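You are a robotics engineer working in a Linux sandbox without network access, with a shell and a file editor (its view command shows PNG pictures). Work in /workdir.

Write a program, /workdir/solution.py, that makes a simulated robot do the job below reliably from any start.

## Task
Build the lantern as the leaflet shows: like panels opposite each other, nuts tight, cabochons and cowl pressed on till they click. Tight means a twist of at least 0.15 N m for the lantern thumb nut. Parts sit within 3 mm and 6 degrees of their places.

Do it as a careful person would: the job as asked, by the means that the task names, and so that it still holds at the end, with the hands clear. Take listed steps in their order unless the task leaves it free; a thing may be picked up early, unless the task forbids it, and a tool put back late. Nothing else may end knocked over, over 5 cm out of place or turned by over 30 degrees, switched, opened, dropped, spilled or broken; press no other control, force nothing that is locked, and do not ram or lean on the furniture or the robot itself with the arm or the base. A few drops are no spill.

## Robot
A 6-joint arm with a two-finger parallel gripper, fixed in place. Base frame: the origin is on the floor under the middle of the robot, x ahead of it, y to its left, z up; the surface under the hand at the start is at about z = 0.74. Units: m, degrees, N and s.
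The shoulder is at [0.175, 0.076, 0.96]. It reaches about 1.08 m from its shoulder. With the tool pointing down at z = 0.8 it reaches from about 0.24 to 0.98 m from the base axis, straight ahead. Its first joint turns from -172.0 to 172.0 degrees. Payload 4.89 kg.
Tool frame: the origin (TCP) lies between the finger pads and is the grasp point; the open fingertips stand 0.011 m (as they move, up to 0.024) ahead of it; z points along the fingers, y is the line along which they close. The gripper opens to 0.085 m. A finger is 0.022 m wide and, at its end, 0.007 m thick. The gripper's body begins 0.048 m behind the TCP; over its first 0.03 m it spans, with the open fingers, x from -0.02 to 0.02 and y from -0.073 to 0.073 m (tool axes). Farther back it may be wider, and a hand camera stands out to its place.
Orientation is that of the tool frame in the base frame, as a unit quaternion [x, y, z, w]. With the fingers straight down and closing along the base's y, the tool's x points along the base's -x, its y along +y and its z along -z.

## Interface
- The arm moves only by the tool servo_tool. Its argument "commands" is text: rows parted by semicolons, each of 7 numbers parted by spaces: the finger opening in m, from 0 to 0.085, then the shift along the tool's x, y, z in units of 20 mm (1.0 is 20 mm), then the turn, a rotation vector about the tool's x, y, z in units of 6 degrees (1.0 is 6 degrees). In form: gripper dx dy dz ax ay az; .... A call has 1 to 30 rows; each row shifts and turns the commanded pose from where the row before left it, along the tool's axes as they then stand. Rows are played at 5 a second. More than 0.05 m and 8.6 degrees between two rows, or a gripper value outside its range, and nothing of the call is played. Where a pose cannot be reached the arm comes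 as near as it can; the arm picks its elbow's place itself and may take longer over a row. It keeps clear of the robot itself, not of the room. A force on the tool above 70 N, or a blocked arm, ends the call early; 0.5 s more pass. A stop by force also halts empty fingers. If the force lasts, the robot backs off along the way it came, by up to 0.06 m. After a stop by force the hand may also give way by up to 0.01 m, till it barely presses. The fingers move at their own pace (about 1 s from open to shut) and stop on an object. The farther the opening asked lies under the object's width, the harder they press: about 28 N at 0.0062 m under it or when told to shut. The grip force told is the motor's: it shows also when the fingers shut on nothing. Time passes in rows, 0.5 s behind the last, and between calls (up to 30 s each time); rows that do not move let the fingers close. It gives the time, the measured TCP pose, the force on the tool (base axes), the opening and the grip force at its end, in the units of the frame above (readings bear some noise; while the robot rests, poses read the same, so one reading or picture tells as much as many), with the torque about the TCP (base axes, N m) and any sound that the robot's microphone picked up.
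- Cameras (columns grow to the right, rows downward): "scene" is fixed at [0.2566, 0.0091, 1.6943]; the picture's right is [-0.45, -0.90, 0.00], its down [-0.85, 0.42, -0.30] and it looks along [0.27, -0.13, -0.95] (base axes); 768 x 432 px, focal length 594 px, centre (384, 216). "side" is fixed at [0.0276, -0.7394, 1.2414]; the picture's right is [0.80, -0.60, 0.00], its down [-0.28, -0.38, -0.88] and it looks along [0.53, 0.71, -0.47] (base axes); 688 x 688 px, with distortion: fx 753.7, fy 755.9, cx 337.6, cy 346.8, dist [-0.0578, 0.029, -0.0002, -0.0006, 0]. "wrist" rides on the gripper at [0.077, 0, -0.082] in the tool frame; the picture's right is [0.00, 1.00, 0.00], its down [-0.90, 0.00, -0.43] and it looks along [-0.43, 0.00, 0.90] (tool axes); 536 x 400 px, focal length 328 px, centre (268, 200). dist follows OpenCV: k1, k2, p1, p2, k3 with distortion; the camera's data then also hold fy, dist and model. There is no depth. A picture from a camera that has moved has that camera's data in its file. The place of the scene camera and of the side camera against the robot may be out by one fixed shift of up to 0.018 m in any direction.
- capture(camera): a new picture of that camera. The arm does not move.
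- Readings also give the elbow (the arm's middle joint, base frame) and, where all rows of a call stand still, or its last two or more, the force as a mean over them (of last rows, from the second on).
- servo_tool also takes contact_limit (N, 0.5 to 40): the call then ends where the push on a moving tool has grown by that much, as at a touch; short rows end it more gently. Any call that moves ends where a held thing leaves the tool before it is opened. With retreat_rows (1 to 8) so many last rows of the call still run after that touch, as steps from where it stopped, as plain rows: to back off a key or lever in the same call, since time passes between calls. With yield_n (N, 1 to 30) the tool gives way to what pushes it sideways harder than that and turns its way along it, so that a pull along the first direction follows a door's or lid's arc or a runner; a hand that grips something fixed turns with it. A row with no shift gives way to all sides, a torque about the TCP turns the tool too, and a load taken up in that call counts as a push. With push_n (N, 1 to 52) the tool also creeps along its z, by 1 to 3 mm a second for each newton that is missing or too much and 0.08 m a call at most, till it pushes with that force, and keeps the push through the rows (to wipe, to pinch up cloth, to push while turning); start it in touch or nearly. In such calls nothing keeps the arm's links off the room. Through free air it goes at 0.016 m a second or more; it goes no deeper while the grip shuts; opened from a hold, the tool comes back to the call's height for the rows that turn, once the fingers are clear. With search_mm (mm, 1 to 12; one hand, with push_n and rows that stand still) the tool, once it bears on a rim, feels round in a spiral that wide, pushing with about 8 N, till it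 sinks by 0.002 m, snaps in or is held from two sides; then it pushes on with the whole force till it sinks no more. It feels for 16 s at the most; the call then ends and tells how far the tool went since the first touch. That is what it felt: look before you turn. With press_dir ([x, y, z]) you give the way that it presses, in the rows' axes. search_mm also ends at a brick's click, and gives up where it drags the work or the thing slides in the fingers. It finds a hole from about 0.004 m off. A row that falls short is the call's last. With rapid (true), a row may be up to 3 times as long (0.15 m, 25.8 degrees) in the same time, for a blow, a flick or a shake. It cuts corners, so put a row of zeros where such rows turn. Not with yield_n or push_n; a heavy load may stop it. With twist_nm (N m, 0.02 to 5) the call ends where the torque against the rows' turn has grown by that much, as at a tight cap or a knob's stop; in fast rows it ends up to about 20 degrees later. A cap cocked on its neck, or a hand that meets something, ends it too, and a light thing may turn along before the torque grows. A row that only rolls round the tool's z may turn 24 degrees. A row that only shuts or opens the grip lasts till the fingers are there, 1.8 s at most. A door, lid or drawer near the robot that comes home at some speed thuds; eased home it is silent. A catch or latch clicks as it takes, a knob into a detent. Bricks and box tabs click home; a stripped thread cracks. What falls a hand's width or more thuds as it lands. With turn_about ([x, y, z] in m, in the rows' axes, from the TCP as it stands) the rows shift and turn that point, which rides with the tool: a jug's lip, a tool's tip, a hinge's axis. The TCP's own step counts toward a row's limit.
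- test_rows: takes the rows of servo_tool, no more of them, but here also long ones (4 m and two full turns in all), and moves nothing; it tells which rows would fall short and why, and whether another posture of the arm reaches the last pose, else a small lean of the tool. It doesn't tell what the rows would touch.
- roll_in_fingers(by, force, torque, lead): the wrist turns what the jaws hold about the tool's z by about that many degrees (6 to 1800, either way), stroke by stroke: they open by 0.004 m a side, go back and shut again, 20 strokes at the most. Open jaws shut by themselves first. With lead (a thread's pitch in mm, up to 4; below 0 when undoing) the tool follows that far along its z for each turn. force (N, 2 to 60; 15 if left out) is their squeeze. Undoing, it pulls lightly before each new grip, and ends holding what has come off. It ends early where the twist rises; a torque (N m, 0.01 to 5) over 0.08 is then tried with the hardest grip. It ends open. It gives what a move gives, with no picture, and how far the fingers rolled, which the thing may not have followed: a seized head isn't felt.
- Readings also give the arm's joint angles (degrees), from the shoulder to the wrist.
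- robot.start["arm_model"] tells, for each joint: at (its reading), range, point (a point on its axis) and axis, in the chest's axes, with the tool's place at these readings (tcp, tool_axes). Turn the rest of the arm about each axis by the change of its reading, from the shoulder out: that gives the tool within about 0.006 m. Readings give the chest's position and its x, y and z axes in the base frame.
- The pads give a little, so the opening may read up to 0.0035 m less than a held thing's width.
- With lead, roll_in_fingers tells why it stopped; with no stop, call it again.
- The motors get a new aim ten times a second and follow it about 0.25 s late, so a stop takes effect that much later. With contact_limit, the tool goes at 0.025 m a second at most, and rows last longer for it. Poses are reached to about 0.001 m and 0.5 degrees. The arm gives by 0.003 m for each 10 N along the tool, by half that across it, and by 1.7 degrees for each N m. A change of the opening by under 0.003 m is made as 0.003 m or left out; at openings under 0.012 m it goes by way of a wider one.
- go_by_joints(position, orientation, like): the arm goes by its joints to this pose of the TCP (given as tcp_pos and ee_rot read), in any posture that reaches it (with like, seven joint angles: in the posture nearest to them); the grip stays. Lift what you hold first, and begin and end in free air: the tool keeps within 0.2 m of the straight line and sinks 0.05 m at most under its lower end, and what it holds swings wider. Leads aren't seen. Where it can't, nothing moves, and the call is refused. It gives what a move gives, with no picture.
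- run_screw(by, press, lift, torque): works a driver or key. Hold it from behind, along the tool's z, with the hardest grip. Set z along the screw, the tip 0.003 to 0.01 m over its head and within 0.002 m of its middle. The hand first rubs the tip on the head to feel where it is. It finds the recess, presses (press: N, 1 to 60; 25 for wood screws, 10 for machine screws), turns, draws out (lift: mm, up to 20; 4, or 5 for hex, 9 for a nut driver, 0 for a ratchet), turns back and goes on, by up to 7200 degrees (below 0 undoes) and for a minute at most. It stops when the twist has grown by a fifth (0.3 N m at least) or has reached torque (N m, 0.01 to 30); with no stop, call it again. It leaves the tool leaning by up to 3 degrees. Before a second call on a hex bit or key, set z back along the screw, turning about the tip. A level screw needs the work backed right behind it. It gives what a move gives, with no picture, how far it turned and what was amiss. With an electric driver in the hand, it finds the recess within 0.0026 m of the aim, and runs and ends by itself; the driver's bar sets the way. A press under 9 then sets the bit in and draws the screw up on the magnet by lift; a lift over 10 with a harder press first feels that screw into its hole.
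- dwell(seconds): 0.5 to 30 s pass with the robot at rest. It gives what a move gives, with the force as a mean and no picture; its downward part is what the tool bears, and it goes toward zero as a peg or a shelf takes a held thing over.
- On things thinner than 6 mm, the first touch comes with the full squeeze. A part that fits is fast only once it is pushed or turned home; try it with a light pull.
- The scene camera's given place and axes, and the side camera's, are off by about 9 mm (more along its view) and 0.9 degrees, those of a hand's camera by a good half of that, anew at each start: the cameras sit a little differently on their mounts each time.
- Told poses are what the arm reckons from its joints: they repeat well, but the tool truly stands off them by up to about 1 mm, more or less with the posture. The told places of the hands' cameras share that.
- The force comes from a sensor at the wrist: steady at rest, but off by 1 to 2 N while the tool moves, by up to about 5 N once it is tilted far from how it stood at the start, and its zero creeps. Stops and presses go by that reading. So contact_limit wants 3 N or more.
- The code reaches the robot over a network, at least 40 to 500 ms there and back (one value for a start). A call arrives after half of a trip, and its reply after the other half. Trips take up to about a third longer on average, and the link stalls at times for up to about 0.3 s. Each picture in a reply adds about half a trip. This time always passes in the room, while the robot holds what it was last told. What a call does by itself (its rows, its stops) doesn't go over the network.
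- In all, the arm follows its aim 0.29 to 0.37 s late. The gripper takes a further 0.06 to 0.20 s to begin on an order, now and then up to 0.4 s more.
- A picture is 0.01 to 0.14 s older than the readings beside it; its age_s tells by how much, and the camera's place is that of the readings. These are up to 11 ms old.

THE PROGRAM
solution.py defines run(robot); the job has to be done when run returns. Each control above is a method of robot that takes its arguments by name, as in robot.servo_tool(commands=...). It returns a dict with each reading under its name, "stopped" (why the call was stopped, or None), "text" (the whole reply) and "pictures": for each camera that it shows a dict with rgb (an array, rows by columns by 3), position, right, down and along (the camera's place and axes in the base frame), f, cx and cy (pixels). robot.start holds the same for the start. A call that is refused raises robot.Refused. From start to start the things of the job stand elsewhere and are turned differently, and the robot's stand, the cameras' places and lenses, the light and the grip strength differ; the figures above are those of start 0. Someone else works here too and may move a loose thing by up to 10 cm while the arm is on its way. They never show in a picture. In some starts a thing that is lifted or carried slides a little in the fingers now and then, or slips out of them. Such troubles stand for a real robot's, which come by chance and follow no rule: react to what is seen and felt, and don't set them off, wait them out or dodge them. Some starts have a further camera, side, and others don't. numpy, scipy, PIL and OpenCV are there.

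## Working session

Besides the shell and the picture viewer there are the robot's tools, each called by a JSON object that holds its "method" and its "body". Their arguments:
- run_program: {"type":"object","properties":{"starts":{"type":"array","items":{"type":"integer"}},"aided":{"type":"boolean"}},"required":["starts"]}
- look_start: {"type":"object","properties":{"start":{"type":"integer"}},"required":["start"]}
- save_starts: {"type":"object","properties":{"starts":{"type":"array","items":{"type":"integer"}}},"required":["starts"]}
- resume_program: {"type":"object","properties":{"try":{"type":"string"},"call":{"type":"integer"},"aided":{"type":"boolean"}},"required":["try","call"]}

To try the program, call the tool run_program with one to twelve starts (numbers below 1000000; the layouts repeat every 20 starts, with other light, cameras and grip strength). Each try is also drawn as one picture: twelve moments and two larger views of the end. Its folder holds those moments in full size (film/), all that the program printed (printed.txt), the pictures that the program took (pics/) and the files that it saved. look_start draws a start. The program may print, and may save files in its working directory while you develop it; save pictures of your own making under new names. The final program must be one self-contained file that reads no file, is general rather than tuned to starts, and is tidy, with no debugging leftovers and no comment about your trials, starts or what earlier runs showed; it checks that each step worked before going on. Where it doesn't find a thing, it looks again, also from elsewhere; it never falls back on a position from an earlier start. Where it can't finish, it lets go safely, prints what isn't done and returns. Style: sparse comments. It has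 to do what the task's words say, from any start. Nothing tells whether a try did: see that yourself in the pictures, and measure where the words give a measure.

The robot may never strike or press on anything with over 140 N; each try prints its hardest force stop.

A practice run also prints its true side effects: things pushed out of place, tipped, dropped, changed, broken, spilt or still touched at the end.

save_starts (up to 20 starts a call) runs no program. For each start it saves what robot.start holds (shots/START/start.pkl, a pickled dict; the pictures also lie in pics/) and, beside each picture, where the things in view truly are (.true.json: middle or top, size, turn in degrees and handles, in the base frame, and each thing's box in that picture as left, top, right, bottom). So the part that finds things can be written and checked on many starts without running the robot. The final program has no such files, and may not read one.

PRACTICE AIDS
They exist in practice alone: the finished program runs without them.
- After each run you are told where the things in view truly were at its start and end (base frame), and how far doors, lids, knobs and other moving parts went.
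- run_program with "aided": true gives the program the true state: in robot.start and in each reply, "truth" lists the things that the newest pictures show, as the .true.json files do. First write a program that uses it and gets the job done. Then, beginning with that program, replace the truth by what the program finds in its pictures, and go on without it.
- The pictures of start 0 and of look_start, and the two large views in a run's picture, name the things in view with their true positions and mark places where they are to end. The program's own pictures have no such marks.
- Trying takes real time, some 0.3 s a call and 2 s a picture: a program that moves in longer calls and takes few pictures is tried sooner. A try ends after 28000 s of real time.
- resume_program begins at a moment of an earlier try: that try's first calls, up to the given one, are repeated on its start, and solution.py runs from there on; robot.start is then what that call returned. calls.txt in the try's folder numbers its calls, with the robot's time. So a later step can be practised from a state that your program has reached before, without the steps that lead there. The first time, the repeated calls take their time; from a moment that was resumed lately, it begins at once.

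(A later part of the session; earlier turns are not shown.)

```bash
cd /workdir/w && sed -n 1,330p src/e_job.py
```

```text
# ---------------------------------------------------------------- the job

# width: between the pads; tips: the fingertips' height over the foot; waist: the height of the middle of the band
# that the pads hold; seat: the foot's height over the base plate; lead: how far over its seat it begins to go in;
# loose: how far over its seat it rests before it is fastened.
Fit = namedtuple('Fit', 'name width tips waist seat lead loose')
FITS = {'cup': Fit('candle cup', 44, 11.5, 15, 12, 10, 0),
        'light': Fit('tea light', 38, 9.5, 8, 24, 8, 0),
        'post': Fit('post', 16, 56, 66, -4, 103, 0),
        'panel': Fit('panel', 1.2, 57, 68, 0, 84, 0),
        'roof': Fit('roof', 42, 6, 14, 84, 15, 0),
        'nut': Fit('thumb nut', 24, 2, 9, 86, 13, 6),
        'cabochon': Fit('cabochon', 16, 5.5, 7, 86.5, 4, 1.4),
        'cowl': Fit('cowl', 48, 3, 9.5, 101.2, 6.5, 1.4)}
SYMMETRY = {'post': 90, 'panel': 180, 'roof': 90}
TILTS = (-55, 66)
TIGHT = 0.22  # N m
SLIDE = 26  # the most that a part can slide in the fingers and still be held
GRIPS = np.array([(aside, 0, depth) for depth in (10, 7, 5, 3.5, 2, 0.5) for aside in (0, -3.5, 3.5, -6.5, 6.5)])
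FLOOR = Shape('green', [box(900, 900, -50, 0)])


def seat(kind, xy=(0, 0), yaw=0, metal=None):
    place = Thing(kind, [*xy, FITS[kind].seat], turn('z', yaw))
    place.metal = metal
    return place


def leaflet_steps():
    steps = [seat('cup'), seat('light')] + [seat('post', c * ROD_PITCH) for c in CORNERS]
    steps += [seat('panel', SIDES[i] * ROD_PITCH, 90 * (i + 1), ('brass', 'copper')[i % 2]) for i in (0, 2, 1, 3)]
    steps += [seat('roof')] + [seat('nut', CORNERS[i] * ROD_PITCH) for i in (0, 2, 1, 3)]
    return steps + [seat('cabochon', s * RING_PITCH) for s in SIDES] + [seat('cowl')]


class Builder:
    def __init__(self, robot):
        self.arm = Arm(robot)
        self.bench = Bench()
        self.steps = leaflet_steps()
        self.held = self.held_width = self.taken_at = None
        self.last_seen, self.astray = np.zeros(3), False
        self.setbacks, self.snags = 0, []

    # ---- getting about

    def obstacles(self, than=None):
        return self.bench.others(than) + self.bench.scenery

    def floor(self):
        return Thing('table', [500, 0, self.bench.table], None, FLOOR)

    def target(self, place):
        return place.carried_by(self.bench.base.pos, self.bench.base.rot)

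    def in_hand(self):
        return self.held.carried_by(self.arm.pos, self.arm.rot)

    def cruising_height(self, rot):
        """The TCP height at which the hand and what it holds pass over everything."""
        lowest = Thing('hand', np.zeros(3), rot, swept_hand(16, 85)).bottom
        if self.held:
            hanging = self.held.carried_by(np.zeros(3), rot)
            lowest = min(lowest, hanging.bottom - np.clip(hanging.top - lowest - 10, 0, 20))
        return max([t.top for t in self.bench.others()] + [self.bench.table]) + 14 - lowest

    def rise(self):
        arm = self.arm
        z = self.cruising_height(arm.aim_rot)
        if arm.aim[2] < z - 1:
            arm.move([*arm.aim[:2], z], step=25)

    def travel(self, pos, rot):
        """Goes over the things to pos, or to above it if it lies too low."""
        arm = self.arm
        self.rise()
        z = max(self.cruising_height(rot), self.cruising_height(DOWN))
        if arm.aim[2] < z - 4:
            arm.move([*arm.aim[:2], z])
        arm.swing(np.array([*pos[:2], max(z, pos[2])]), rot)

    def face(self, pos, rot):
        """Makes the turn to rot over the things, unless it is slight."""
        if abs(tool_angles(rot)[0] - tool_angles(self.arm.aim_rot)[0]) > 5:
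            self.travel(pos, rot)

    def view_of(self, point, distance, yaw, tilt=0, aside=0):
        rot, scenery = tool(yaw, tilt), self.bench.scenery
        pos = point - rot @ (CAMERA_AT + distance * CAMERA_ALONG + [0, aside, 0])
        for _ in range(20):
            if clearance(Thing('hand', pos, rot, swept_hand(85, 85)), scenery) > 25 and wrist_fits(pos, rot, scenery):
                break
            pos[:2] += 15 * np.sign(500 - norm(pos[:2])) * pos[:2] / norm(pos[:2])
        self.travel(pos, rot)
        return self.arm.look()

    def views_around(self, point, distance):
        self.arm.opening = 85
        yaws = (65, 0, -75) if tool_angles(self.arm.aim_rot)[0] > 0 else (-75, 0, 65)
        return [self.view_of(point, distance, yaw) for yaw in yaws]

    # ---- looking

    def sweep(self, shift):
        arm, views = self.arm, []
        arm.opening = 85
        height = self.bench.table + 340
        arm.move([*arm.aim[:2], height])
        stations = [(y + 45 * shift, (i + shift) % 2) for i, y in enumerate(range(-540, 200, 120))]
        for y, far in stations[::1 if arm.aim[1] < -200 else -1]:
            arm.swing(np.array([420 + 170 * far, y, height]), tool(0, 18 * far))
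            views.append(arm.look())
        arm.gains[:] = white_balance(views)
        return views

    def find_base(self):
        for shift in range(3):
            views = self.sweep(shift)
            base = self.bench.find_base(views)
            if base:
                return base, views
        raise Setback('the lantern base was not found')

    def survey(self):
        bench = self.bench
        bench.base, views = self.find_base()
        bench.scenery = find_leaflet(views, bench.table)
        views += [self.view_of(bench.base.pos + 30 * UP, *station) for station in (
            (270, 0, 20, 60), (230, 70, 0, -30), (230, 0, -14), (230, -80, 0, 30), (320, -110, 12))]
        bench.base = calibrate(bench.base, views)
        log('mount', self.arm.mount, bench.base.pos, heading(bench.base.rot))
        bench.table = bench.base.pos[2] - PLATE
        bench.scenery = find_leaflet(views, bench.table)
        bench.map_table(views)
        for kind in ('roof', 'post', 'panel', 'cowl', 'cup', 'light', 'nut', 'cabochon'):
            bench.take_stock(kind, views, self.missing(kind))
        posts = [t.pos for t in bench.loose if t.kind == 'post']
        if posts and bench.trays and self.missing('post') + self.missing('panel'):
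            rack = min(bench.trays, key=lambda t: norm(t.pos - posts[0]))
            views = self.views_around(rack.pos + 30 * UP, 300)
            for kind in ('post', 'panel'):
                bench.take_stock(kind, views, self.missing(kind))

    def missing(self, kind):
        return sum(s.kind == kind for s in self.steps) - sum(t.kind == kind for t in self.bench.loose)

    def part_for(self, place):
        """A loose part for the place. Looks round where one went missing and, if none is known, all over the table."""
        bench, kind = self.bench, place.kind
        if self.astray and self.missing(kind):
            views = self.views_around(np.array([*self.last_seen[:2], bench.table + TRAY]), 280)
            bench.take_stock(kind, views, self.missing(kind))
        self.astray = False
        for shift in range(4):
            parts = [t for t in bench.loose if t.kind == kind and t.metal == place.metal]
            if parts:
                return min(parts, key=lambda t: (t.tilt > 8, norm(t.pos - bench.base.pos)))
            if shift < 3:
                views = self.sweep(shift)
                bench.map_table(views)
                bench.take_stock(kind, views, self.missing(kind))
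        raise Setback(f'no {FITS[kind].name} was found')

    def track_lantern(self, views, others=()):
        """Brings the lantern's pose up to date. Returns whether it is about where it was thought to be."""
        bench = self.bench
        whole = bench.whole()
        others = [*others, *bench.loose, *bench.trays]
        if sum(len(view.edges_of(whole, others)[0]) for view in views) < 150:
            return True
        seen = refine(whole, views, others, [1, 1, 0, 0, 0, 1], (4, 2.5, 1.5, 1.2))
        edges = scan(seen, views, others, np.zeros((1, 3)))[0][0]
        log('  lantern', seen.pos, heading(seen.rot), (seen.pos - whole.pos)[:2], round(wrap(heading(seen.rot) - heading(whole.rot)), 2), round(edges, 2))
        if edges > 0.36:
            bench.base = bench.base.at(seen.pos, seen.rot)
        return edges > 0.36

    def find_lantern(self):
        """Finds the lantern again after it has been moved."""
        bench, arm = self.bench, self.arm
        whole, shifts = bench.whole(), grid(120, 2.5)
        views = [self.view_of(whole.pos + 40 * UP, 380, yaw) for yaw in (-40, 0, 40)]
        others = [self.held.carried_by(view.hand.pos, view.hand.rot) for view in views if self.held]
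        guesses = [whole.at(whole.pos, turn('z', a) @ whole.rot) for a in range(-45, 45, 3)]
        best = max(((edges.max(), guess.at(guess.pos + shifts[edges.argmax()])) for guess in guesses
                    for edges in scan(guess, views, bench.loose + others, shifts)[:1]), key=lambda b: b[0])[1]
        bench.base = bench.base.at(best.pos, best.rot)
        if not self.track_lantern(views, others):
            bench.base = bench.base.at(whole.pos, whole.rot)
            raise Setback('the lantern was not found')

    def part_at(self, place, views):
        """The part that the views show at the place or a little over it, if any."""
        part, rises = self.target(place), np.arange(-1, min(FITS[place.kind].lead, SLIDE) + 2, 0.5)
        merits = merit(*scan(part, views, self.bench.others(), rises[:, None] * UP)[:2]) - 0.002 * rises
        log('  in place', rises[merits.argmax()], round(merits.max(), 2), round(merits[2], 2))
        return part.at(part.pos + rises[merits.argmax()] * UP) if merits.max() > 0.3 else None

    def inspect(self, place):
        """Looks at the place from one side, and from all round if that leaves a doubt."""
        arm, target = self.arm, self.target(place)
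        arm.opening = max(arm.opening, 60)
        rot = tool(tool_angles(arm.aim_rot)[0])
        self.travel([*target.pos[:2], target.top + 75] + rot @ [10, 45, 0], rot)
        views = [arm.look()]
        part = self.part_at(place, views) if self.track_lantern(views, [target]) else None
        if part and self.is_seated(part, place):
            return part
        views = self.views_around(target.middle, 220)
        if not self.track_lantern(views):
            self.find_lantern()
        return self.part_at(place, views)

    def is_seated(self, part, place):
        return part.pos[2] - self.target(place).pos[2] < (4 if part.kind == 'panel' else 2.5)

    def confirm(self, part, views):
        """Brings a loose part's pose up to date."""
        bench = self.bench
        others = bench.others(part)
        guesses = [part.at(part.pos, turn('z', a) @ part.rot) for a in (range(-24, 25, 6) if part.kind == 'post' else [0])]
        seen = bench.settle(best_of(guesses, views, others, grid(4, 0.8))[0], views, others)
        good = min(score(seen, [view], others) for view in views)
        log('  confirm', part.kind, seen.pos, seen.pos - part.pos, round(seen.tilt, 1), round(wrap(heading(seen.rot), 90), 1), round(good, 2))
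        if good < LIKELY:
            self.lose(part, 'is not where it was')
        if part in bench.loose:
            seen = bench.way_up(seen, views, others)
        part.pos, part.rot = seen.pos, seen.rot
        if part.tilt > 8:
            raise Setback(f'the {FITS[part.kind].name} does not stand upright')

    def miss(self, part):
        """Notes that the part has to be looked for again, around where it was."""
        if part in self.bench.loose:
            self.bench.loose.remove(part)
        self.last_seen, self.astray = part.pos, True

    def lose(self, part, why):
        self.miss(part)
        raise Setback(f'the {FITS[part.kind].name} {why}')

    # ---- taking

    def grasps(self, part, views=()):
        """Ways to take an upright part from above, as the hand's pose and opening, best first."""
        fit = FITS[part.kind]
        if part.kind in TALL:
            yaws, waist = wrap(heading(part.rot) + np.arange(0, 360, SYMMETRY[part.kind])), 5
        elif part.kind == 'roof':
            # The collar has twelve flats.
            yaws, waist = wrap(heading(part.rot) + np.arange(15, 360, 30)), fit.waist
        else:
            yaws, waist = range(-165, 166, 15), fit.waist
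        tips = max([part.pos[2] + fit.tips] + [t.top + 1.6 for t in self.bench.trays if t.distance(part.pos[None])[0] < 2])
        pos = np.array([*part.world(waist * UP)[:2], tips + tip_reach(fit.width)])
        obstacles = [t for t in self.obstacles(part) if t.top > tips - 1]
        found = []
        for yaw, spare in product(yaws, (12,) if part.kind == 'panel' else (12, 6)):
            rot = tool(yaw)
            lean = abs(part.rot[:, 2] @ rot) * (part.top - part.pos[2])
            opening = round(fit.width + spare + 2 * lean[1])
            room = clearance(Thing('hand', pos, rot, swept_hand(fit.width, opening)), obstacles)
            if room > 1 and wrist_fits(pos, rot, self.bench.scenery):
                cost = abs(yaw - wrap(heading(self.bench.base.rot), 90)) / 30 - min(room, 7) - spare / 5 + lean[0]
                pads = [(x, side * (opening / 2 + y), tip_reach(fit.width))
                        for x in (-10, -5, 0, 5, 10) for y in (0, 4, 8) for side in (1, -1)]
                cost += 25 * clutter(pos + np.array(pads) @ rot.T, views, [part]) * (part.kind not in (*TALL, 'roof'))
                cost += 12 * sum(norm(pos - at) < 10 and abs(rot[:, 1] @ axes[:, 1]) > 0.8 for at, axes in self.snags)
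                found.append((cost, pos, rot, opening))
        return [g[1:] for g in sorted(found, key=lambda g: g[0])]

    def close_on(self, part, pos, width, tolerance):
        """Lowers the open hand from just over a part to pos and grips."""
        arm, opening = self.arm, self.arm.opening
        if arm.follow([(pos + 5 * UP, 5), (pos, 2.5)], contact_limit=6):
            self.snags.append((pos, arm.aim_rot))
            self.lose(part, 'was in the way of the fingers')
        log('  at grasp', arm.pos - pos, tool_angles(arm.rot), opening)
        arm.set_opening(width - 16)
        if not max(0.5, width - 3 * tolerance) < arm.width < width + tolerance:
            log('  width', arm.width)
            arm.set_opening(opening)
            self.lose(part, 'did not come between the fingers')
        self.held, self.held_width = part.seen_from(arm.pos, arm.rot), arm.width
        self.taken_at = pos, arm.aim_rot
        if part in self.bench.loose:
            self.bench.loose.remove(part)

    def pick(self, part):
        arm, fit, views = self.arm, FITS[part.kind], []

        def plan():
            grasps = self.grasps(part, views[:1])
            if not grasps:
                raise Setback(f'there is no room to take the {fit.name}')
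            arm.opening = grasps[0][2]
            return grasps[0][:2]

        pos, rot = plan()
        above = part.top + 10 + tip_reach(fit.width)
        # A panel seen edge on tells little, so it is looked at from either side.
        for station in [(20, 55, 0), (20, -55, 0)] if part.kind == 'panel' else [(0, 0, -70)]:
            self.travel(pos + rot @ station, rot)
            views.append(arm.look())
        self.confirm(part, views)
        pos, rot = plan()
        if part.kind == 'panel':
            self.travel(pos, rot)
        else:
            self.face(pos, rot)
            arm.creep([*pos[:2], above], rot)
            self.confirm(part, views + [arm.look()])
            pos, rot = plan()
            self.face(pos, rot)
        arm.creep([*pos[:2], above - 4], rot)
        self.close_on(part, pos, fit.width, 1.3)
        self.square_up()

    def square_up(self):
        """The closing pads centre a part and set its faces along them."""
        part = self.held
        x = part.world(FITS[part.kind].waist * UP)[0]
        self.held = part.at([x, 0, part.pos[2]], DOWN @ turn('z', heading(DOWN @ part.rot) * (part.kind == 'roof')))
        log('  held', self.held.pos, self.arm.width, self.arm.reading['grasp_force'])

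    def lift(self):
        self.arm.move(self.arm.aim + 14 * UP, step=5, contact_limit=12)
        self.rise()
```

```bash
cd /workdir/w && sed -n 331,700p src/e_job.py
```

```text
    def holding(self):
        return self.held is not None and max(0.5, self.held_width - 6, self.arm.opening) < self.arm.width < self.held_width + 4

    def check_hold(self, view):
        """Finds out whether the held part is still there, and how far it has slid."""
        if not self.holding():
            self.lose(self.in_hand(), 'left the fingers')
        if self.held.kind == 'panel':
            return
        part, others, slides = self.in_hand(), self.bench.others(), np.arange(-3, SLIDE, 0.5)
        if part.kind == 'roof':
            guesses = [part.at(part.pos, turn('z', a) @ part.rot) for a in range(-16, 17, 2)]
            part = best_of(guesses, [view], others, -slides[:, None] * UP)[0]
            part = refine(part, [view], others, [0.5, 0.5, 2, 0, 0, 2], (4, 2.5, 1.5, 1.2))
            log('  hold roof', part.pos - self.in_hand().pos, heading(part.rot @ self.in_hand().rot.T), score(part, [view], others))
        else:
            edges = scan(part, [view], others, -slides[:, None] * UP)[0]
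            slide = slides[edges.argmax()]
            log('  hold', round(edges[6], 2), slide, round(edges.max(), 2))
            if abs(slide) > 1.6 and edges.max() > edges[slides == 0][0] + 0.05:
                part = refine(part.at(part.pos - slide * UP), [view], others, [0.1, 0.1, 2, 0, 0, 0])
                log('  SLID', part.pos - self.in_hand().pos)
        self.held = part.seen_from(self.arm.pos, self.arm.rot)

    def let_go(self):
        arm = self.arm
        if arm.opening < arm.width + 1:
            arm.set_opening(arm.width + 9)
        self.held = None
        arm.move(arm.aim + 30 * UP, step=10)

    def set_down(self, pos, rot):
        arm = self.arm
        self.travel(pos, rot)
        arm.follow([(pos + 8 * UP, 5), (pos - 3 * UP, 1.5)], contact_limit=4)
        self.miss(self.in_hand())
        log('  set down', self.last_seen, tool_angles(rot), arm.pos - pos, arm.width)
        self.let_go()

    # ---- parts that lie badly

    def turns(self, part):
        """Ways to hold and turn a part, as the hand's yaw and its tilt before and after, best first."""
        axis, options = part.rot[:, 2], []
        rests = [t for t in (0, *LOOKS[part.kind][2]) if t == 0 or t < part.tilt - 15]
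        first, step = (heading(part.rot), 90) if part.kind in TALL else (np.degrees(np.arctan2(axis[1], axis[0])), 15)
        for yaw in wrap(first + np.arange(0, 360, step)):
            across = tool(yaw)[:, 1]
            askew = np.degrees(np.arcsin(min(1, abs(across @ axis))))
            lean = np.degrees(np.arctan2(np.cross(UP, axis) @ across, axis[2]))
            tilts = {*range(-54, 64, 9), TILTS[1], np.clip(round(lean), *TILTS)}
            ends = {*tilts, *np.clip([round(tilt - lean) for tilt in tilts], *TILTS)}
            for tilt, end in product(tilts, ends):
                costs = [200 + min(askew, 90 - askew) / 3] if end == tilt else []
                for rest in rests if askew < 7 else []:
                    short = abs(abs(wrap(lean + end - tilt)) - rest)
                    # The cup can't stand on its peg, so it has to come upright in an upright hand.
                    if part.kind == 'cup' and rest == 0 and (end or short > 4):
                        continue
                    if short < (4 if part.kind == 'post' else 18):
                        costs.append(rest + short)
                if costs:
                    options.append((min(costs) + abs(tilt) / 8 + abs(end) / 8 + abs(yaw) / 30, yaw, tilt, end))
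        return [option[1:] for option in sorted(options)]

    def turning_grasps(self, part):
        """Ways to take a part that is tipped or hemmed in, with the tilt at which to set it down, best first."""
        waist, obstacles = part.world(FITS[part.kind].waist * UP), self.obstacles(part) + [self.floor()]
        for yaw, tilt, end in self.turns(part):
            rot, after = tool(yaw, tilt), tool(0, end)
            span = (part.world(part.shape.corners) - waist) @ rot[:, 1]
            width = round(np.ptp(span))
            if width > 76 or not wrist_fits(waist, rot, obstacles):
                continue
            middle = waist + rot @ [0, (span.max() + span.min()) / 2, -tip_reach(width)]
            hand = Thing('hand', middle, rot, swept_hand(width, width + 8))
            turned = part.seen_from(middle, rot).carried_by(middle, after)
            # The fingers have to stay off the table, both in taking the part and in setting it down.
            gaps = np.minimum(hand.bottom - part.bottom + GRIPS @ rot[2],
                              hand.at(middle, after).bottom - turned.bottom + GRIPS @ after[2])
            for shift in GRIPS[gaps > 1] if (gaps > 1).any() and clearance(hand, obstacles) > -6 else []:
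                if clearance(hand.at(middle + rot @ shift), obstacles) > 1:
                    log('  turning', round(part.tilt), yaw, tilt, end, shift, width)
                    yield middle + rot @ shift, rot, width, end
                    break

    def free_spot(self, tilt):
        """The hand's pose that sets the held part down on a bare piece of the table."""
        bench, margin = self.bench, self.held.shape.reach + 38
        # A part that stays tipped is best taken again when it lies crosswise.
        yaws = sorted(range(-120, 121, 30), key=lambda yaw: abs(yaw) / 200 + abs(tool(yaw, tilt) @ self.held.rot)[0, 2])
        cells = FIELD[::8, ::8][bench.elbow_room[::8, ::8] > margin]
        for xy in cells[np.argsort(norm(cells - self.arm.aim[:2]) + abs(norm(cells) - 520))]:
            if any(t.distance(np.array([[*xy, t.bottom + 4]]))[0] < margin for t in self.obstacles()):
                continue
            for yaw in yaws:
                rot = tool(yaw, tilt)
                part = self.held.carried_by(np.zeros(3), rot)
                pos = np.array([*(xy - part.middle[:2]), bench.table - part.bottom])
                behind = pos[:2] - np.outer([70, 140, 210], rot[:2, 2])
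                index = ((behind - FIELD[0, 0]) / CELL).astype(int).clip(0, np.array(FIELD.shape[:2]) - 1)
                if (bench.elbow_room[index[:, 0], index[:, 1]].min() > 25
                        and wrist_fits(pos, rot, self.obstacles() + [self.floor()])
                        and clearance(Thing('hand', pos, rot, swept_hand(16, 85)), self.obstacles()) > 12):
                    return pos, rot
        raise Setback('there is no free spot on the table')

    def stand_up(self, part):
        """Moves a part to a free spot, turned as near to upright as one grip allows. An upright cup is kept in hand."""
        arm, bench = self.arm, self.bench
        views = self.views_around(part.middle, 200)
        bench.loose.remove(part)
        seen, good = bench.identify(part.kind, part.middle[:2], views, bench.others(), 6)
        log('  close look', seen and seen.pos, seen and seen.tilt, good)
        if good < LIKELY:
            self.lose(part, 'is not where it was')
        seen = foot_towards(seen, self.last_seen)
        seen.metal = part.metal
        bench.loose.append(seen)
        if seen.tilt < 8 and self.grasps(seen):
            return
        # After a setback another grasp is tried.
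        grasps = list(islice(self.turning_grasps(seen), self.setbacks + 1))
        if not grasps:
            raise Setback(f'there is no room to take the {FITS[part.kind].name}')
        pos, rot, width, end = grasps[-1]
        arm.opening = width + 8
        self.travel(pos, rot)
        arm.creep(pos + (seen.top - seen.bottom + 8) * UP, rot)
        self.close_on(seen, pos, width, 4)
        if seen.kind == 'cup' and self.held.carried_by(pos, DOWN).tilt < 8:
            self.square_up()
        else:
            self.lift()
            self.set_down(*self.free_spot(end))

    def fetch(self, place):
        for _ in range(6):
            part = self.part_for(place)
            if part.tilt > 8 or not self.grasps(part):
                self.stand_up(part)
            else:
                self.pick(part)
            if self.held:
                return self.lift()
        raise Setback(f'the {FITS[place.kind].name} would not stand upright')

    # ---- putting in

    def pose_for(self, place):
        """The hand's pose that puts the held part at its place."""
        target, width = self.target(place), FITS[place.kind].width
        if place.kind in SYMMETRY:
            yaws = tool_angles(target.rot @ self.held.rot.T)[0] + np.arange(0, 360, SYMMETRY[place.kind])
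        else:
            yaws = heading(target.rot) + np.arange(0, 360, 45)
        found = []
        for yaw in wrap(yaws):
            rot = tool(yaw)
            pos = target.pos - rot @ self.held.pos
            hand = Thing('hand', pos, rot, swept_hand(width, width + 9))
            room = clearance(hand, [t for t in self.obstacles() if t.top > hand.bottom - 1])
            cost = abs(yaw - tool_angles(self.arm.aim_rot)[0]) / 45 + abs(yaw) / 90 - min(room, 10)
            found.append((cost + 50 * (not wrist_fits(pos, rot, self.bench.scenery)), pos, rot))
        return min(found, key=lambda f: f[0])[1:]

    def height_over(self, place):
        return self.in_hand().pos[2] - self.target(place).pos[2]

    def bring(self, place):
        """Brings the held part to just over its place."""
        arm, fit = self.arm, FITS[place.kind]
        for _ in range(3):
            pos, rot = self.pose_for(place)
            self.travel(pos + (fit.lead + 23) * UP, rot)
            view = arm.look()
            self.check_hold(view)
            if self.track_lantern([view], [self.in_hand()]):
                break
            self.find_lantern()
        pos, rot = self.pose_for(place)
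        self.face(pos, rot)
        arm.creep(pos + (fit.lead + (24 if place.kind == 'panel' else 6)) * UP, rot)
        log('  over', arm.pos - pos, tool_angles(rot))

    def lower(self, place):
        """Lowers the held part till it touches, slowly where it goes in and where it comes to rest."""
        arm, fit = self.arm, FITS[place.kind]
        last = height = self.height_over(place)
        legs, end, xy = [], fit.loose - 3, arm.aim[:2]
        for z, step in ((fit.lead + 3, 3), (fit.lead - 5, 1.5), (fit.loose + 7, 5), (end, 1.5)):
            if max(z, end) < last - 0.5:
                last = max(z, end)
                legs.append((np.array([*xy, arm.pos[2] - height + last]), step))
        stopped = arm.follow(legs, contact_limit=6) if legs else None
        log('  lowered', round(self.height_over(place), 1), arm.pos[:2] - xy, arm.force, (stopped or '')[:50])

    def has_arrived(self, place):
        fit = FITS[place.kind]
        if not self.holding():
            self.lose(self.in_hand(), 'left the fingers')
        if self.height_over(place) > fit.loose + 1.8:
            self.check_hold(self.arm.look())
        return self.height_over(place) < fit.loose + 1.8

    def insert(self, place):
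        for _ in range(3):
            self.lower(place)
            # How far a panel has slid can't be seen in the hand; it is judged once the hand is off it.
            if self.has_arrived(place) or place.kind == 'panel' and self.height_over(place) < SLIDE and not self.setbacks:
                return
            self.arm.push(8, search_mm=3)
        if not self.has_arrived(place) and not (place.kind == 'panel' and self.height_over(place) < SLIDE):
            raise Setback(f'the {FITS[place.kind].name} did not go in')

    def tighten(self):
        if not any(self.arm.screw(TIGHT) for _ in range(4)):
            raise Setback('the thumb nut did not come tight')

    def press(self, place):
        """Presses the part in the grip and, if it doesn't click so, with the shut fingertips on its top."""
        arm, part = self.arm, self.in_hand()
        arm.push(17)
        if arm.clicked:
            return
        self.let_go()
        touch = np.array([*part.pos[:2], part.top + tip_reach(0)])
        arm.move(touch + 7 * UP)
        arm.set_opening(0)
        arm.follow([(touch - 4 * UP, 1.5)], contact_limit=5)
        for force in (15, 21, 30):
            arm.push(force)
            if arm.clicked:
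                return
        raise Setback(f'the {FITS[place.kind].name} did not click')

    # ---- the whole

    def recover(self):
        """Backs the hand out. A part that turns out to be stuck is let go, not pulled."""
        arm = self.arm
        if self.held and not self.holding():
            self.miss(self.in_hand())
            self.held = None
        arm.move(arm.aim + 3 * UP)
        if arm.follow([(arm.aim + 15 * UP, 3)], contact_limit=8) and self.held:
            self.let_go()
        self.rise()

    def fit(self, place):
        """Does one step. After a setback it goes on from whatever it then finds at the place."""
        self.setbacks, self.arm.clicked = 0, False
        tried = fastened = upset = False
        for _ in range(9):
            try:
                if upset:
                    self.recover()
                    upset = False
                part = self.inspect(place) if tried and not self.held else None
                if part and self.is_seated(part, place) and (fastened or not FITS[place.kind].loose):
                    return
                if part:
                    self.pick(part)
                else:
                    if tried and not self.held:
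                        self.miss(self.target(place))
                        tried = False
                    if not self.held:
                        self.fetch(place)
                    self.bring(place)
                tried, fastened = True, False
                self.insert(place)
                if place.kind == 'nut':
                    self.tighten()
                elif FITS[place.kind].loose:
                    self.press(place)
                fastened = True
                self.let_go()
            except Setback as setback:
                print('Setback:', setback)
                log('SETBACK', setback, self.arm.reading['t'], self.arm.pos, self.arm.width)
                self.setbacks += 1
                upset = True
        raise Setback(f'the {FITS[place.kind].name} could not be fitted')

    def build(self):
        self.survey()
        while self.steps:
            log('==', self.steps[0].kind, self.arm.reading['t'])
            self.fit(self.steps[0])
            self.bench.fitted.append(self.steps.pop(0))

    def withdraw(self):
        """Puts a held part back where it was taken and clears the hand."""
        self.recover()
        if self.held:
            self.set_down(*self.taken_at)
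        self.rise()


def run(robot):
    builder = Builder(robot)
    for stage in (builder.build, builder.withdraw):
        try:
            stage()
        except Setback as setback:
            print('Stopped:', setback)
    left = [FITS[step.kind].name for step in builder.steps]
    print('Not fitted: ' + ', '.join(left) if left else 'The lantern is built.')
```

```bash
cd /workdir/w && cat dev3.py mkx.py e1.py mm.py sub.py build.sh; sed -n 1,200p dev2.py; ls ../runs | tail -30; ls ../shots; grep -l "panel left" ../runs/*/log.txt
```

```text
exec(open('/workdir/w/dev2.py').read())
STOCK={**pickle.load(open('/workdir/w/stock0.pkl','rb')),**pickle.load(open('/workdir/w/stock1.pkl','rb'))}
def bench_of(run):
    mount,base=runmount(run); b=Bench(); b.base=base; b.table=base.pos[2]-14; s=STOCK[run]
    b.loose=[Thing(k,p,r) for k,p,r,m in s['loose']]
    b.trays=[Thing('tray',p,r,Shape('wood',[Solid(c)])) for p,r,c in s['trays']]
    b.scenery=[Thing('leaflet',p,r,Shape('white',[Solid(c)])) for p,r,c in s['leaflet']]
    return mount,b
def timeline(run):
    """yields (num,width,bench,step) for each look until the first setback, with taken things removed"""
    mount,b=bench_of(run); steps=leaflet_steps(); k=-1; last=None; held=False
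    for l in runlog(run):
        if l.startswith('SETBACK'):
            return
        if l.startswith('=='): k+=1; b.fitted=steps[:k]
        if l.startswith('  confirm'):
            kind=l.split()[1]; p=nums(l)[:3]
            c=[t for t in b.loose if t.kind==kind]
            last=min(c,key=lambda t:norm(t.pos-p)) if c else None
        if l.startswith('  held') and last in b.loose: b.loose.remove(last)
        if l.startswith('look'): yield l.split('#')[1],float(l.split()[1]),mount,b,k
# mkx.py RUN NFIT file: dev harness with mount, base and gains set; the body comes from file
import sys,re,pickle
exec(open('/workdir/w/dev2.py').read())
run,nfit=sys.argv[1],int(sys.argv[2]); body=open(sys.argv[3]).read()
mount,base=runmount(run); b=Bench(); b.base=base; b.table=base.pos[2]-14
vs=[pview(run,n,mount,w) for n,w in looks(run)[:12]]
b.scenery=find_leaflet(vs,b.table); b.map_table(vs)
import io,contextlib
with contextlib.redirect_stdout(io.StringIO()): b.take_stock('panel',vs,4)
T=lambda t:f"Thing({t.kind!r}, {t.pos.tolist()}, np.array({t.rot.tolist()}), Shape({t.shape.colour!r}, [Solid({t.shape.corners.tolist()})]))"
import zlib,base64
room=base64.b64encode(zlib.compress(b.elbow_room.clip(0,255).astype('u1').tobytes())).decode()
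open('x_res.py','w').write(f'''

def run(robot):
    import zlib, base64
    B = Builder(robot); arm = B.arm; b = B.bench
    arm.mount[:] = {mount.tolist()}; arm.gains[:] = {rungains(run).tolist()}
    b.base = Thing('base', {base.pos.tolist()}, turn('z', {heading(base.rot)})); b.table = b.base.pos[2] - PLATE
    b.fitted, B.steps = B.steps[:{nfit}], B.steps[{nfit}:]
    b.scenery = [{', '.join(map(T,b.scenery))}]
    b.trays = [{', '.join(map(T,b.trays))}]
    b.elbow_room = np.frombuffer(zlib.decompress(base64.b64decode({room!r})), 'u1').reshape(FIELD.shape[:2]).astype(float)
    homes = [{', '.join(f"Thing('panel', {t.pos.tolist()}, turn('z', {heading(t.rot)}))" for t in b.loose)}]
'''+''.join('    '+l+'\n' for l in body.splitlines()))
views = B.views_around(np.array([678., 73, 759]), 200)
p, good = b.identify('panel', np.array([678., 73]), views, b.others(), 8)
log('panel', p.middle, p.rot, good)
yaw = wrap(heading(p.rot) + 90, 180)
rot = tool(yaw)
arm.opening = 85
pos = p.middle + (tip_reach(79) - 4) * UP
B.travel(pos, rot); arm.creep(pos + 12 * UP, rot); arm.look()
log(arm.follow([(pos, 1)], contact_limit=4), arm.pos - pos, arm.force, arm.width)
arm.set_opening(71); log('shut', arm.width, arm.pos - pos, arm.force, arm.reading['grasp_force']); arm.look()
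log(arm.follow([(arm.aim + 10 * UP, 1)]), arm.width, arm.force)
log(arm.follow([(arm.aim + 80 * UP, 8)]), arm.width, arm.force); arm.look()
arm.move(arm.aim, tool(yaw, 50)); log(arm.width); arm.look()
arm.move(arm.aim, tool(yaw, 0)); log(arm.width); arm.look()
arm.move(pos + 8 * UP, step=10); arm.follow([(pos, 1)], contact_limit=4); arm.set_opening(85); arm.move(pos + 80 * UP); arm.look()
import sys,cv2,numpy as np
# mm.py out scale cols files...   (file may be name:x0,y0,x1,y1)
out,s,c=sys.argv[1],float(sys.argv[2]),int(sys.argv[3])
ims=[]
for f in sys.argv[4:]:
    n,_,b=f.partition(':'); im=cv2.imread(n)
    if b: x0,y0,x1,y1=map(int,b.split(',')); im=im[y0:y1,x0:x1]
    ims.append(cv2.resize(im,None,fx=s,fy=s,interpolation=cv2.INTER_CUBIC if s>=1 else cv2.INTER_AREA))
h=max(i.shape[0] for i in ims);w=max(i.shape[1] for i in ims)
ims=[cv2.copyMakeBorder(i,0,h-i.shape[0],0,w-i.shape[1],0) for i in ims]
while len(ims)%c: ims.append(np.zeros_like(ims[0]))
cv2.imwrite(out,np.vstack([np.hstack(ims[k:k+c]) for k in range(0,len(ims),c)]))
def sub(f,a,b):
    s=open('src/'+f).read(); assert s.count(a)==1,(f,a,s.count(a)); open('src/'+f,'w').write(s.replace(a,b))
def between(f,a,b,new):
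    s=open('src/'+f).read(); i=s.index(a); j=s.index(b,i); open('src/'+f,'w').write(s[:i]+new+s[j:])
#!/bin/bash
cd /workdir/w; cat src/*.py $1 > ../solution.py; cd ..; python -c "import solution" && wc -l solution.py; rm -rf __pycache__
import json,os,re,subprocess
exec(open('/workdir/w/dev.py').read())
for f in sorted(glob.glob('/workdir/w/src/[d-e]_*.py')): exec(compile(open(f).read(),f,'exec'))
def log(*a): print(*[np.round(x, 2) if isinstance(x, (np.ndarray, np.floating, float)) else x for x in a])
def runlog(run): return subprocess.run(['python','/workdir/w/ann.py',run],capture_output=True,text=True).stdout.splitlines()
def nums(s): return np.array([float(x) for x in re.findall(r'-?\d+\.?\d*(?:e-?\d+)?',s)])
def runmount(run):
    for l in runlog(run):
        if l.startswith('mount'): n=nums(l); return n[:6],Thing('base',n[6:9],turn('z',n[9]))
def pview(run,num,mount,width):
    f=f'/workdir/runs/{run}/pics/{num}_wrist'
    p=json.load(open(f+'.json')); p['rgb']=cv2.imread(f+'.png')[:,:,::-1].copy()
    A=np.array([p[k] for k in ('right','down','along')]).T
    T=np.array([[0,1,0],[-0.903,0,-0.43],[-0.43,0,0.903]]).T
    rot=Rotation.from_matrix(A@np.linalg.inv(T)).as_matrix()
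    hand=Thing('hand',1000*np.array(p['position'])-rot@CAMERA_AT,rot,fingers(round(width)))
    v=View(p,mount,rungains(run),hand); v.tag=str(num); return v
def looks(run):
    return [(l.split('#')[1],float(l.split()[1])) for l in runlog(run) if l.startswith('look')]

@functools.cache
def rungains(run):
    class V: pass
    vs=[]
    for f in sorted(glob.glob(f'/workdir/runs/{run}/pics/*_wrist.png'),key=lambda f:int(os.path.basename(f).split('_')[0]))[1:8]:
        v=V(); v.rgb=cv2.imread(f)[:,:,::-1].astype('f4'); vs.append(v)
    return white_balance(vs)
015_start38
016_start34
017_start36
018_start27
018_start28
018_start30
018_start31
018_start32
018_start33
018_start34
018_start35
018_start39
018_start40
018_start41
018_start42
019_start27
019_start28
019_start31
019_start41
019_start42
019_start43
019_start44
019_start45
019_start46
019_start47
019_start48
019_start49
020_start28
021_start28
022_start46
0
1
10
11
12
13
14
15
16
17
18
19
2
3
4
5
6
7
8
9
```

```bash
cd /workdir/w && ls ../shots/0 ../shots/0/pics; python mm.py a.png 0.52 4 $(for i in $(seq 0 19); do ls ../shots/$i/pics/*scene.png; done)
```

```text
../shots/0:
pics
start.pkl

../shots/0/pics:
000_scene.json
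000_scene.png
000_scene.true.json
000_side.json
000_side.png
000_side.true.json
000_wrist.json
000_wrist.png
000_wrist.true.json
```

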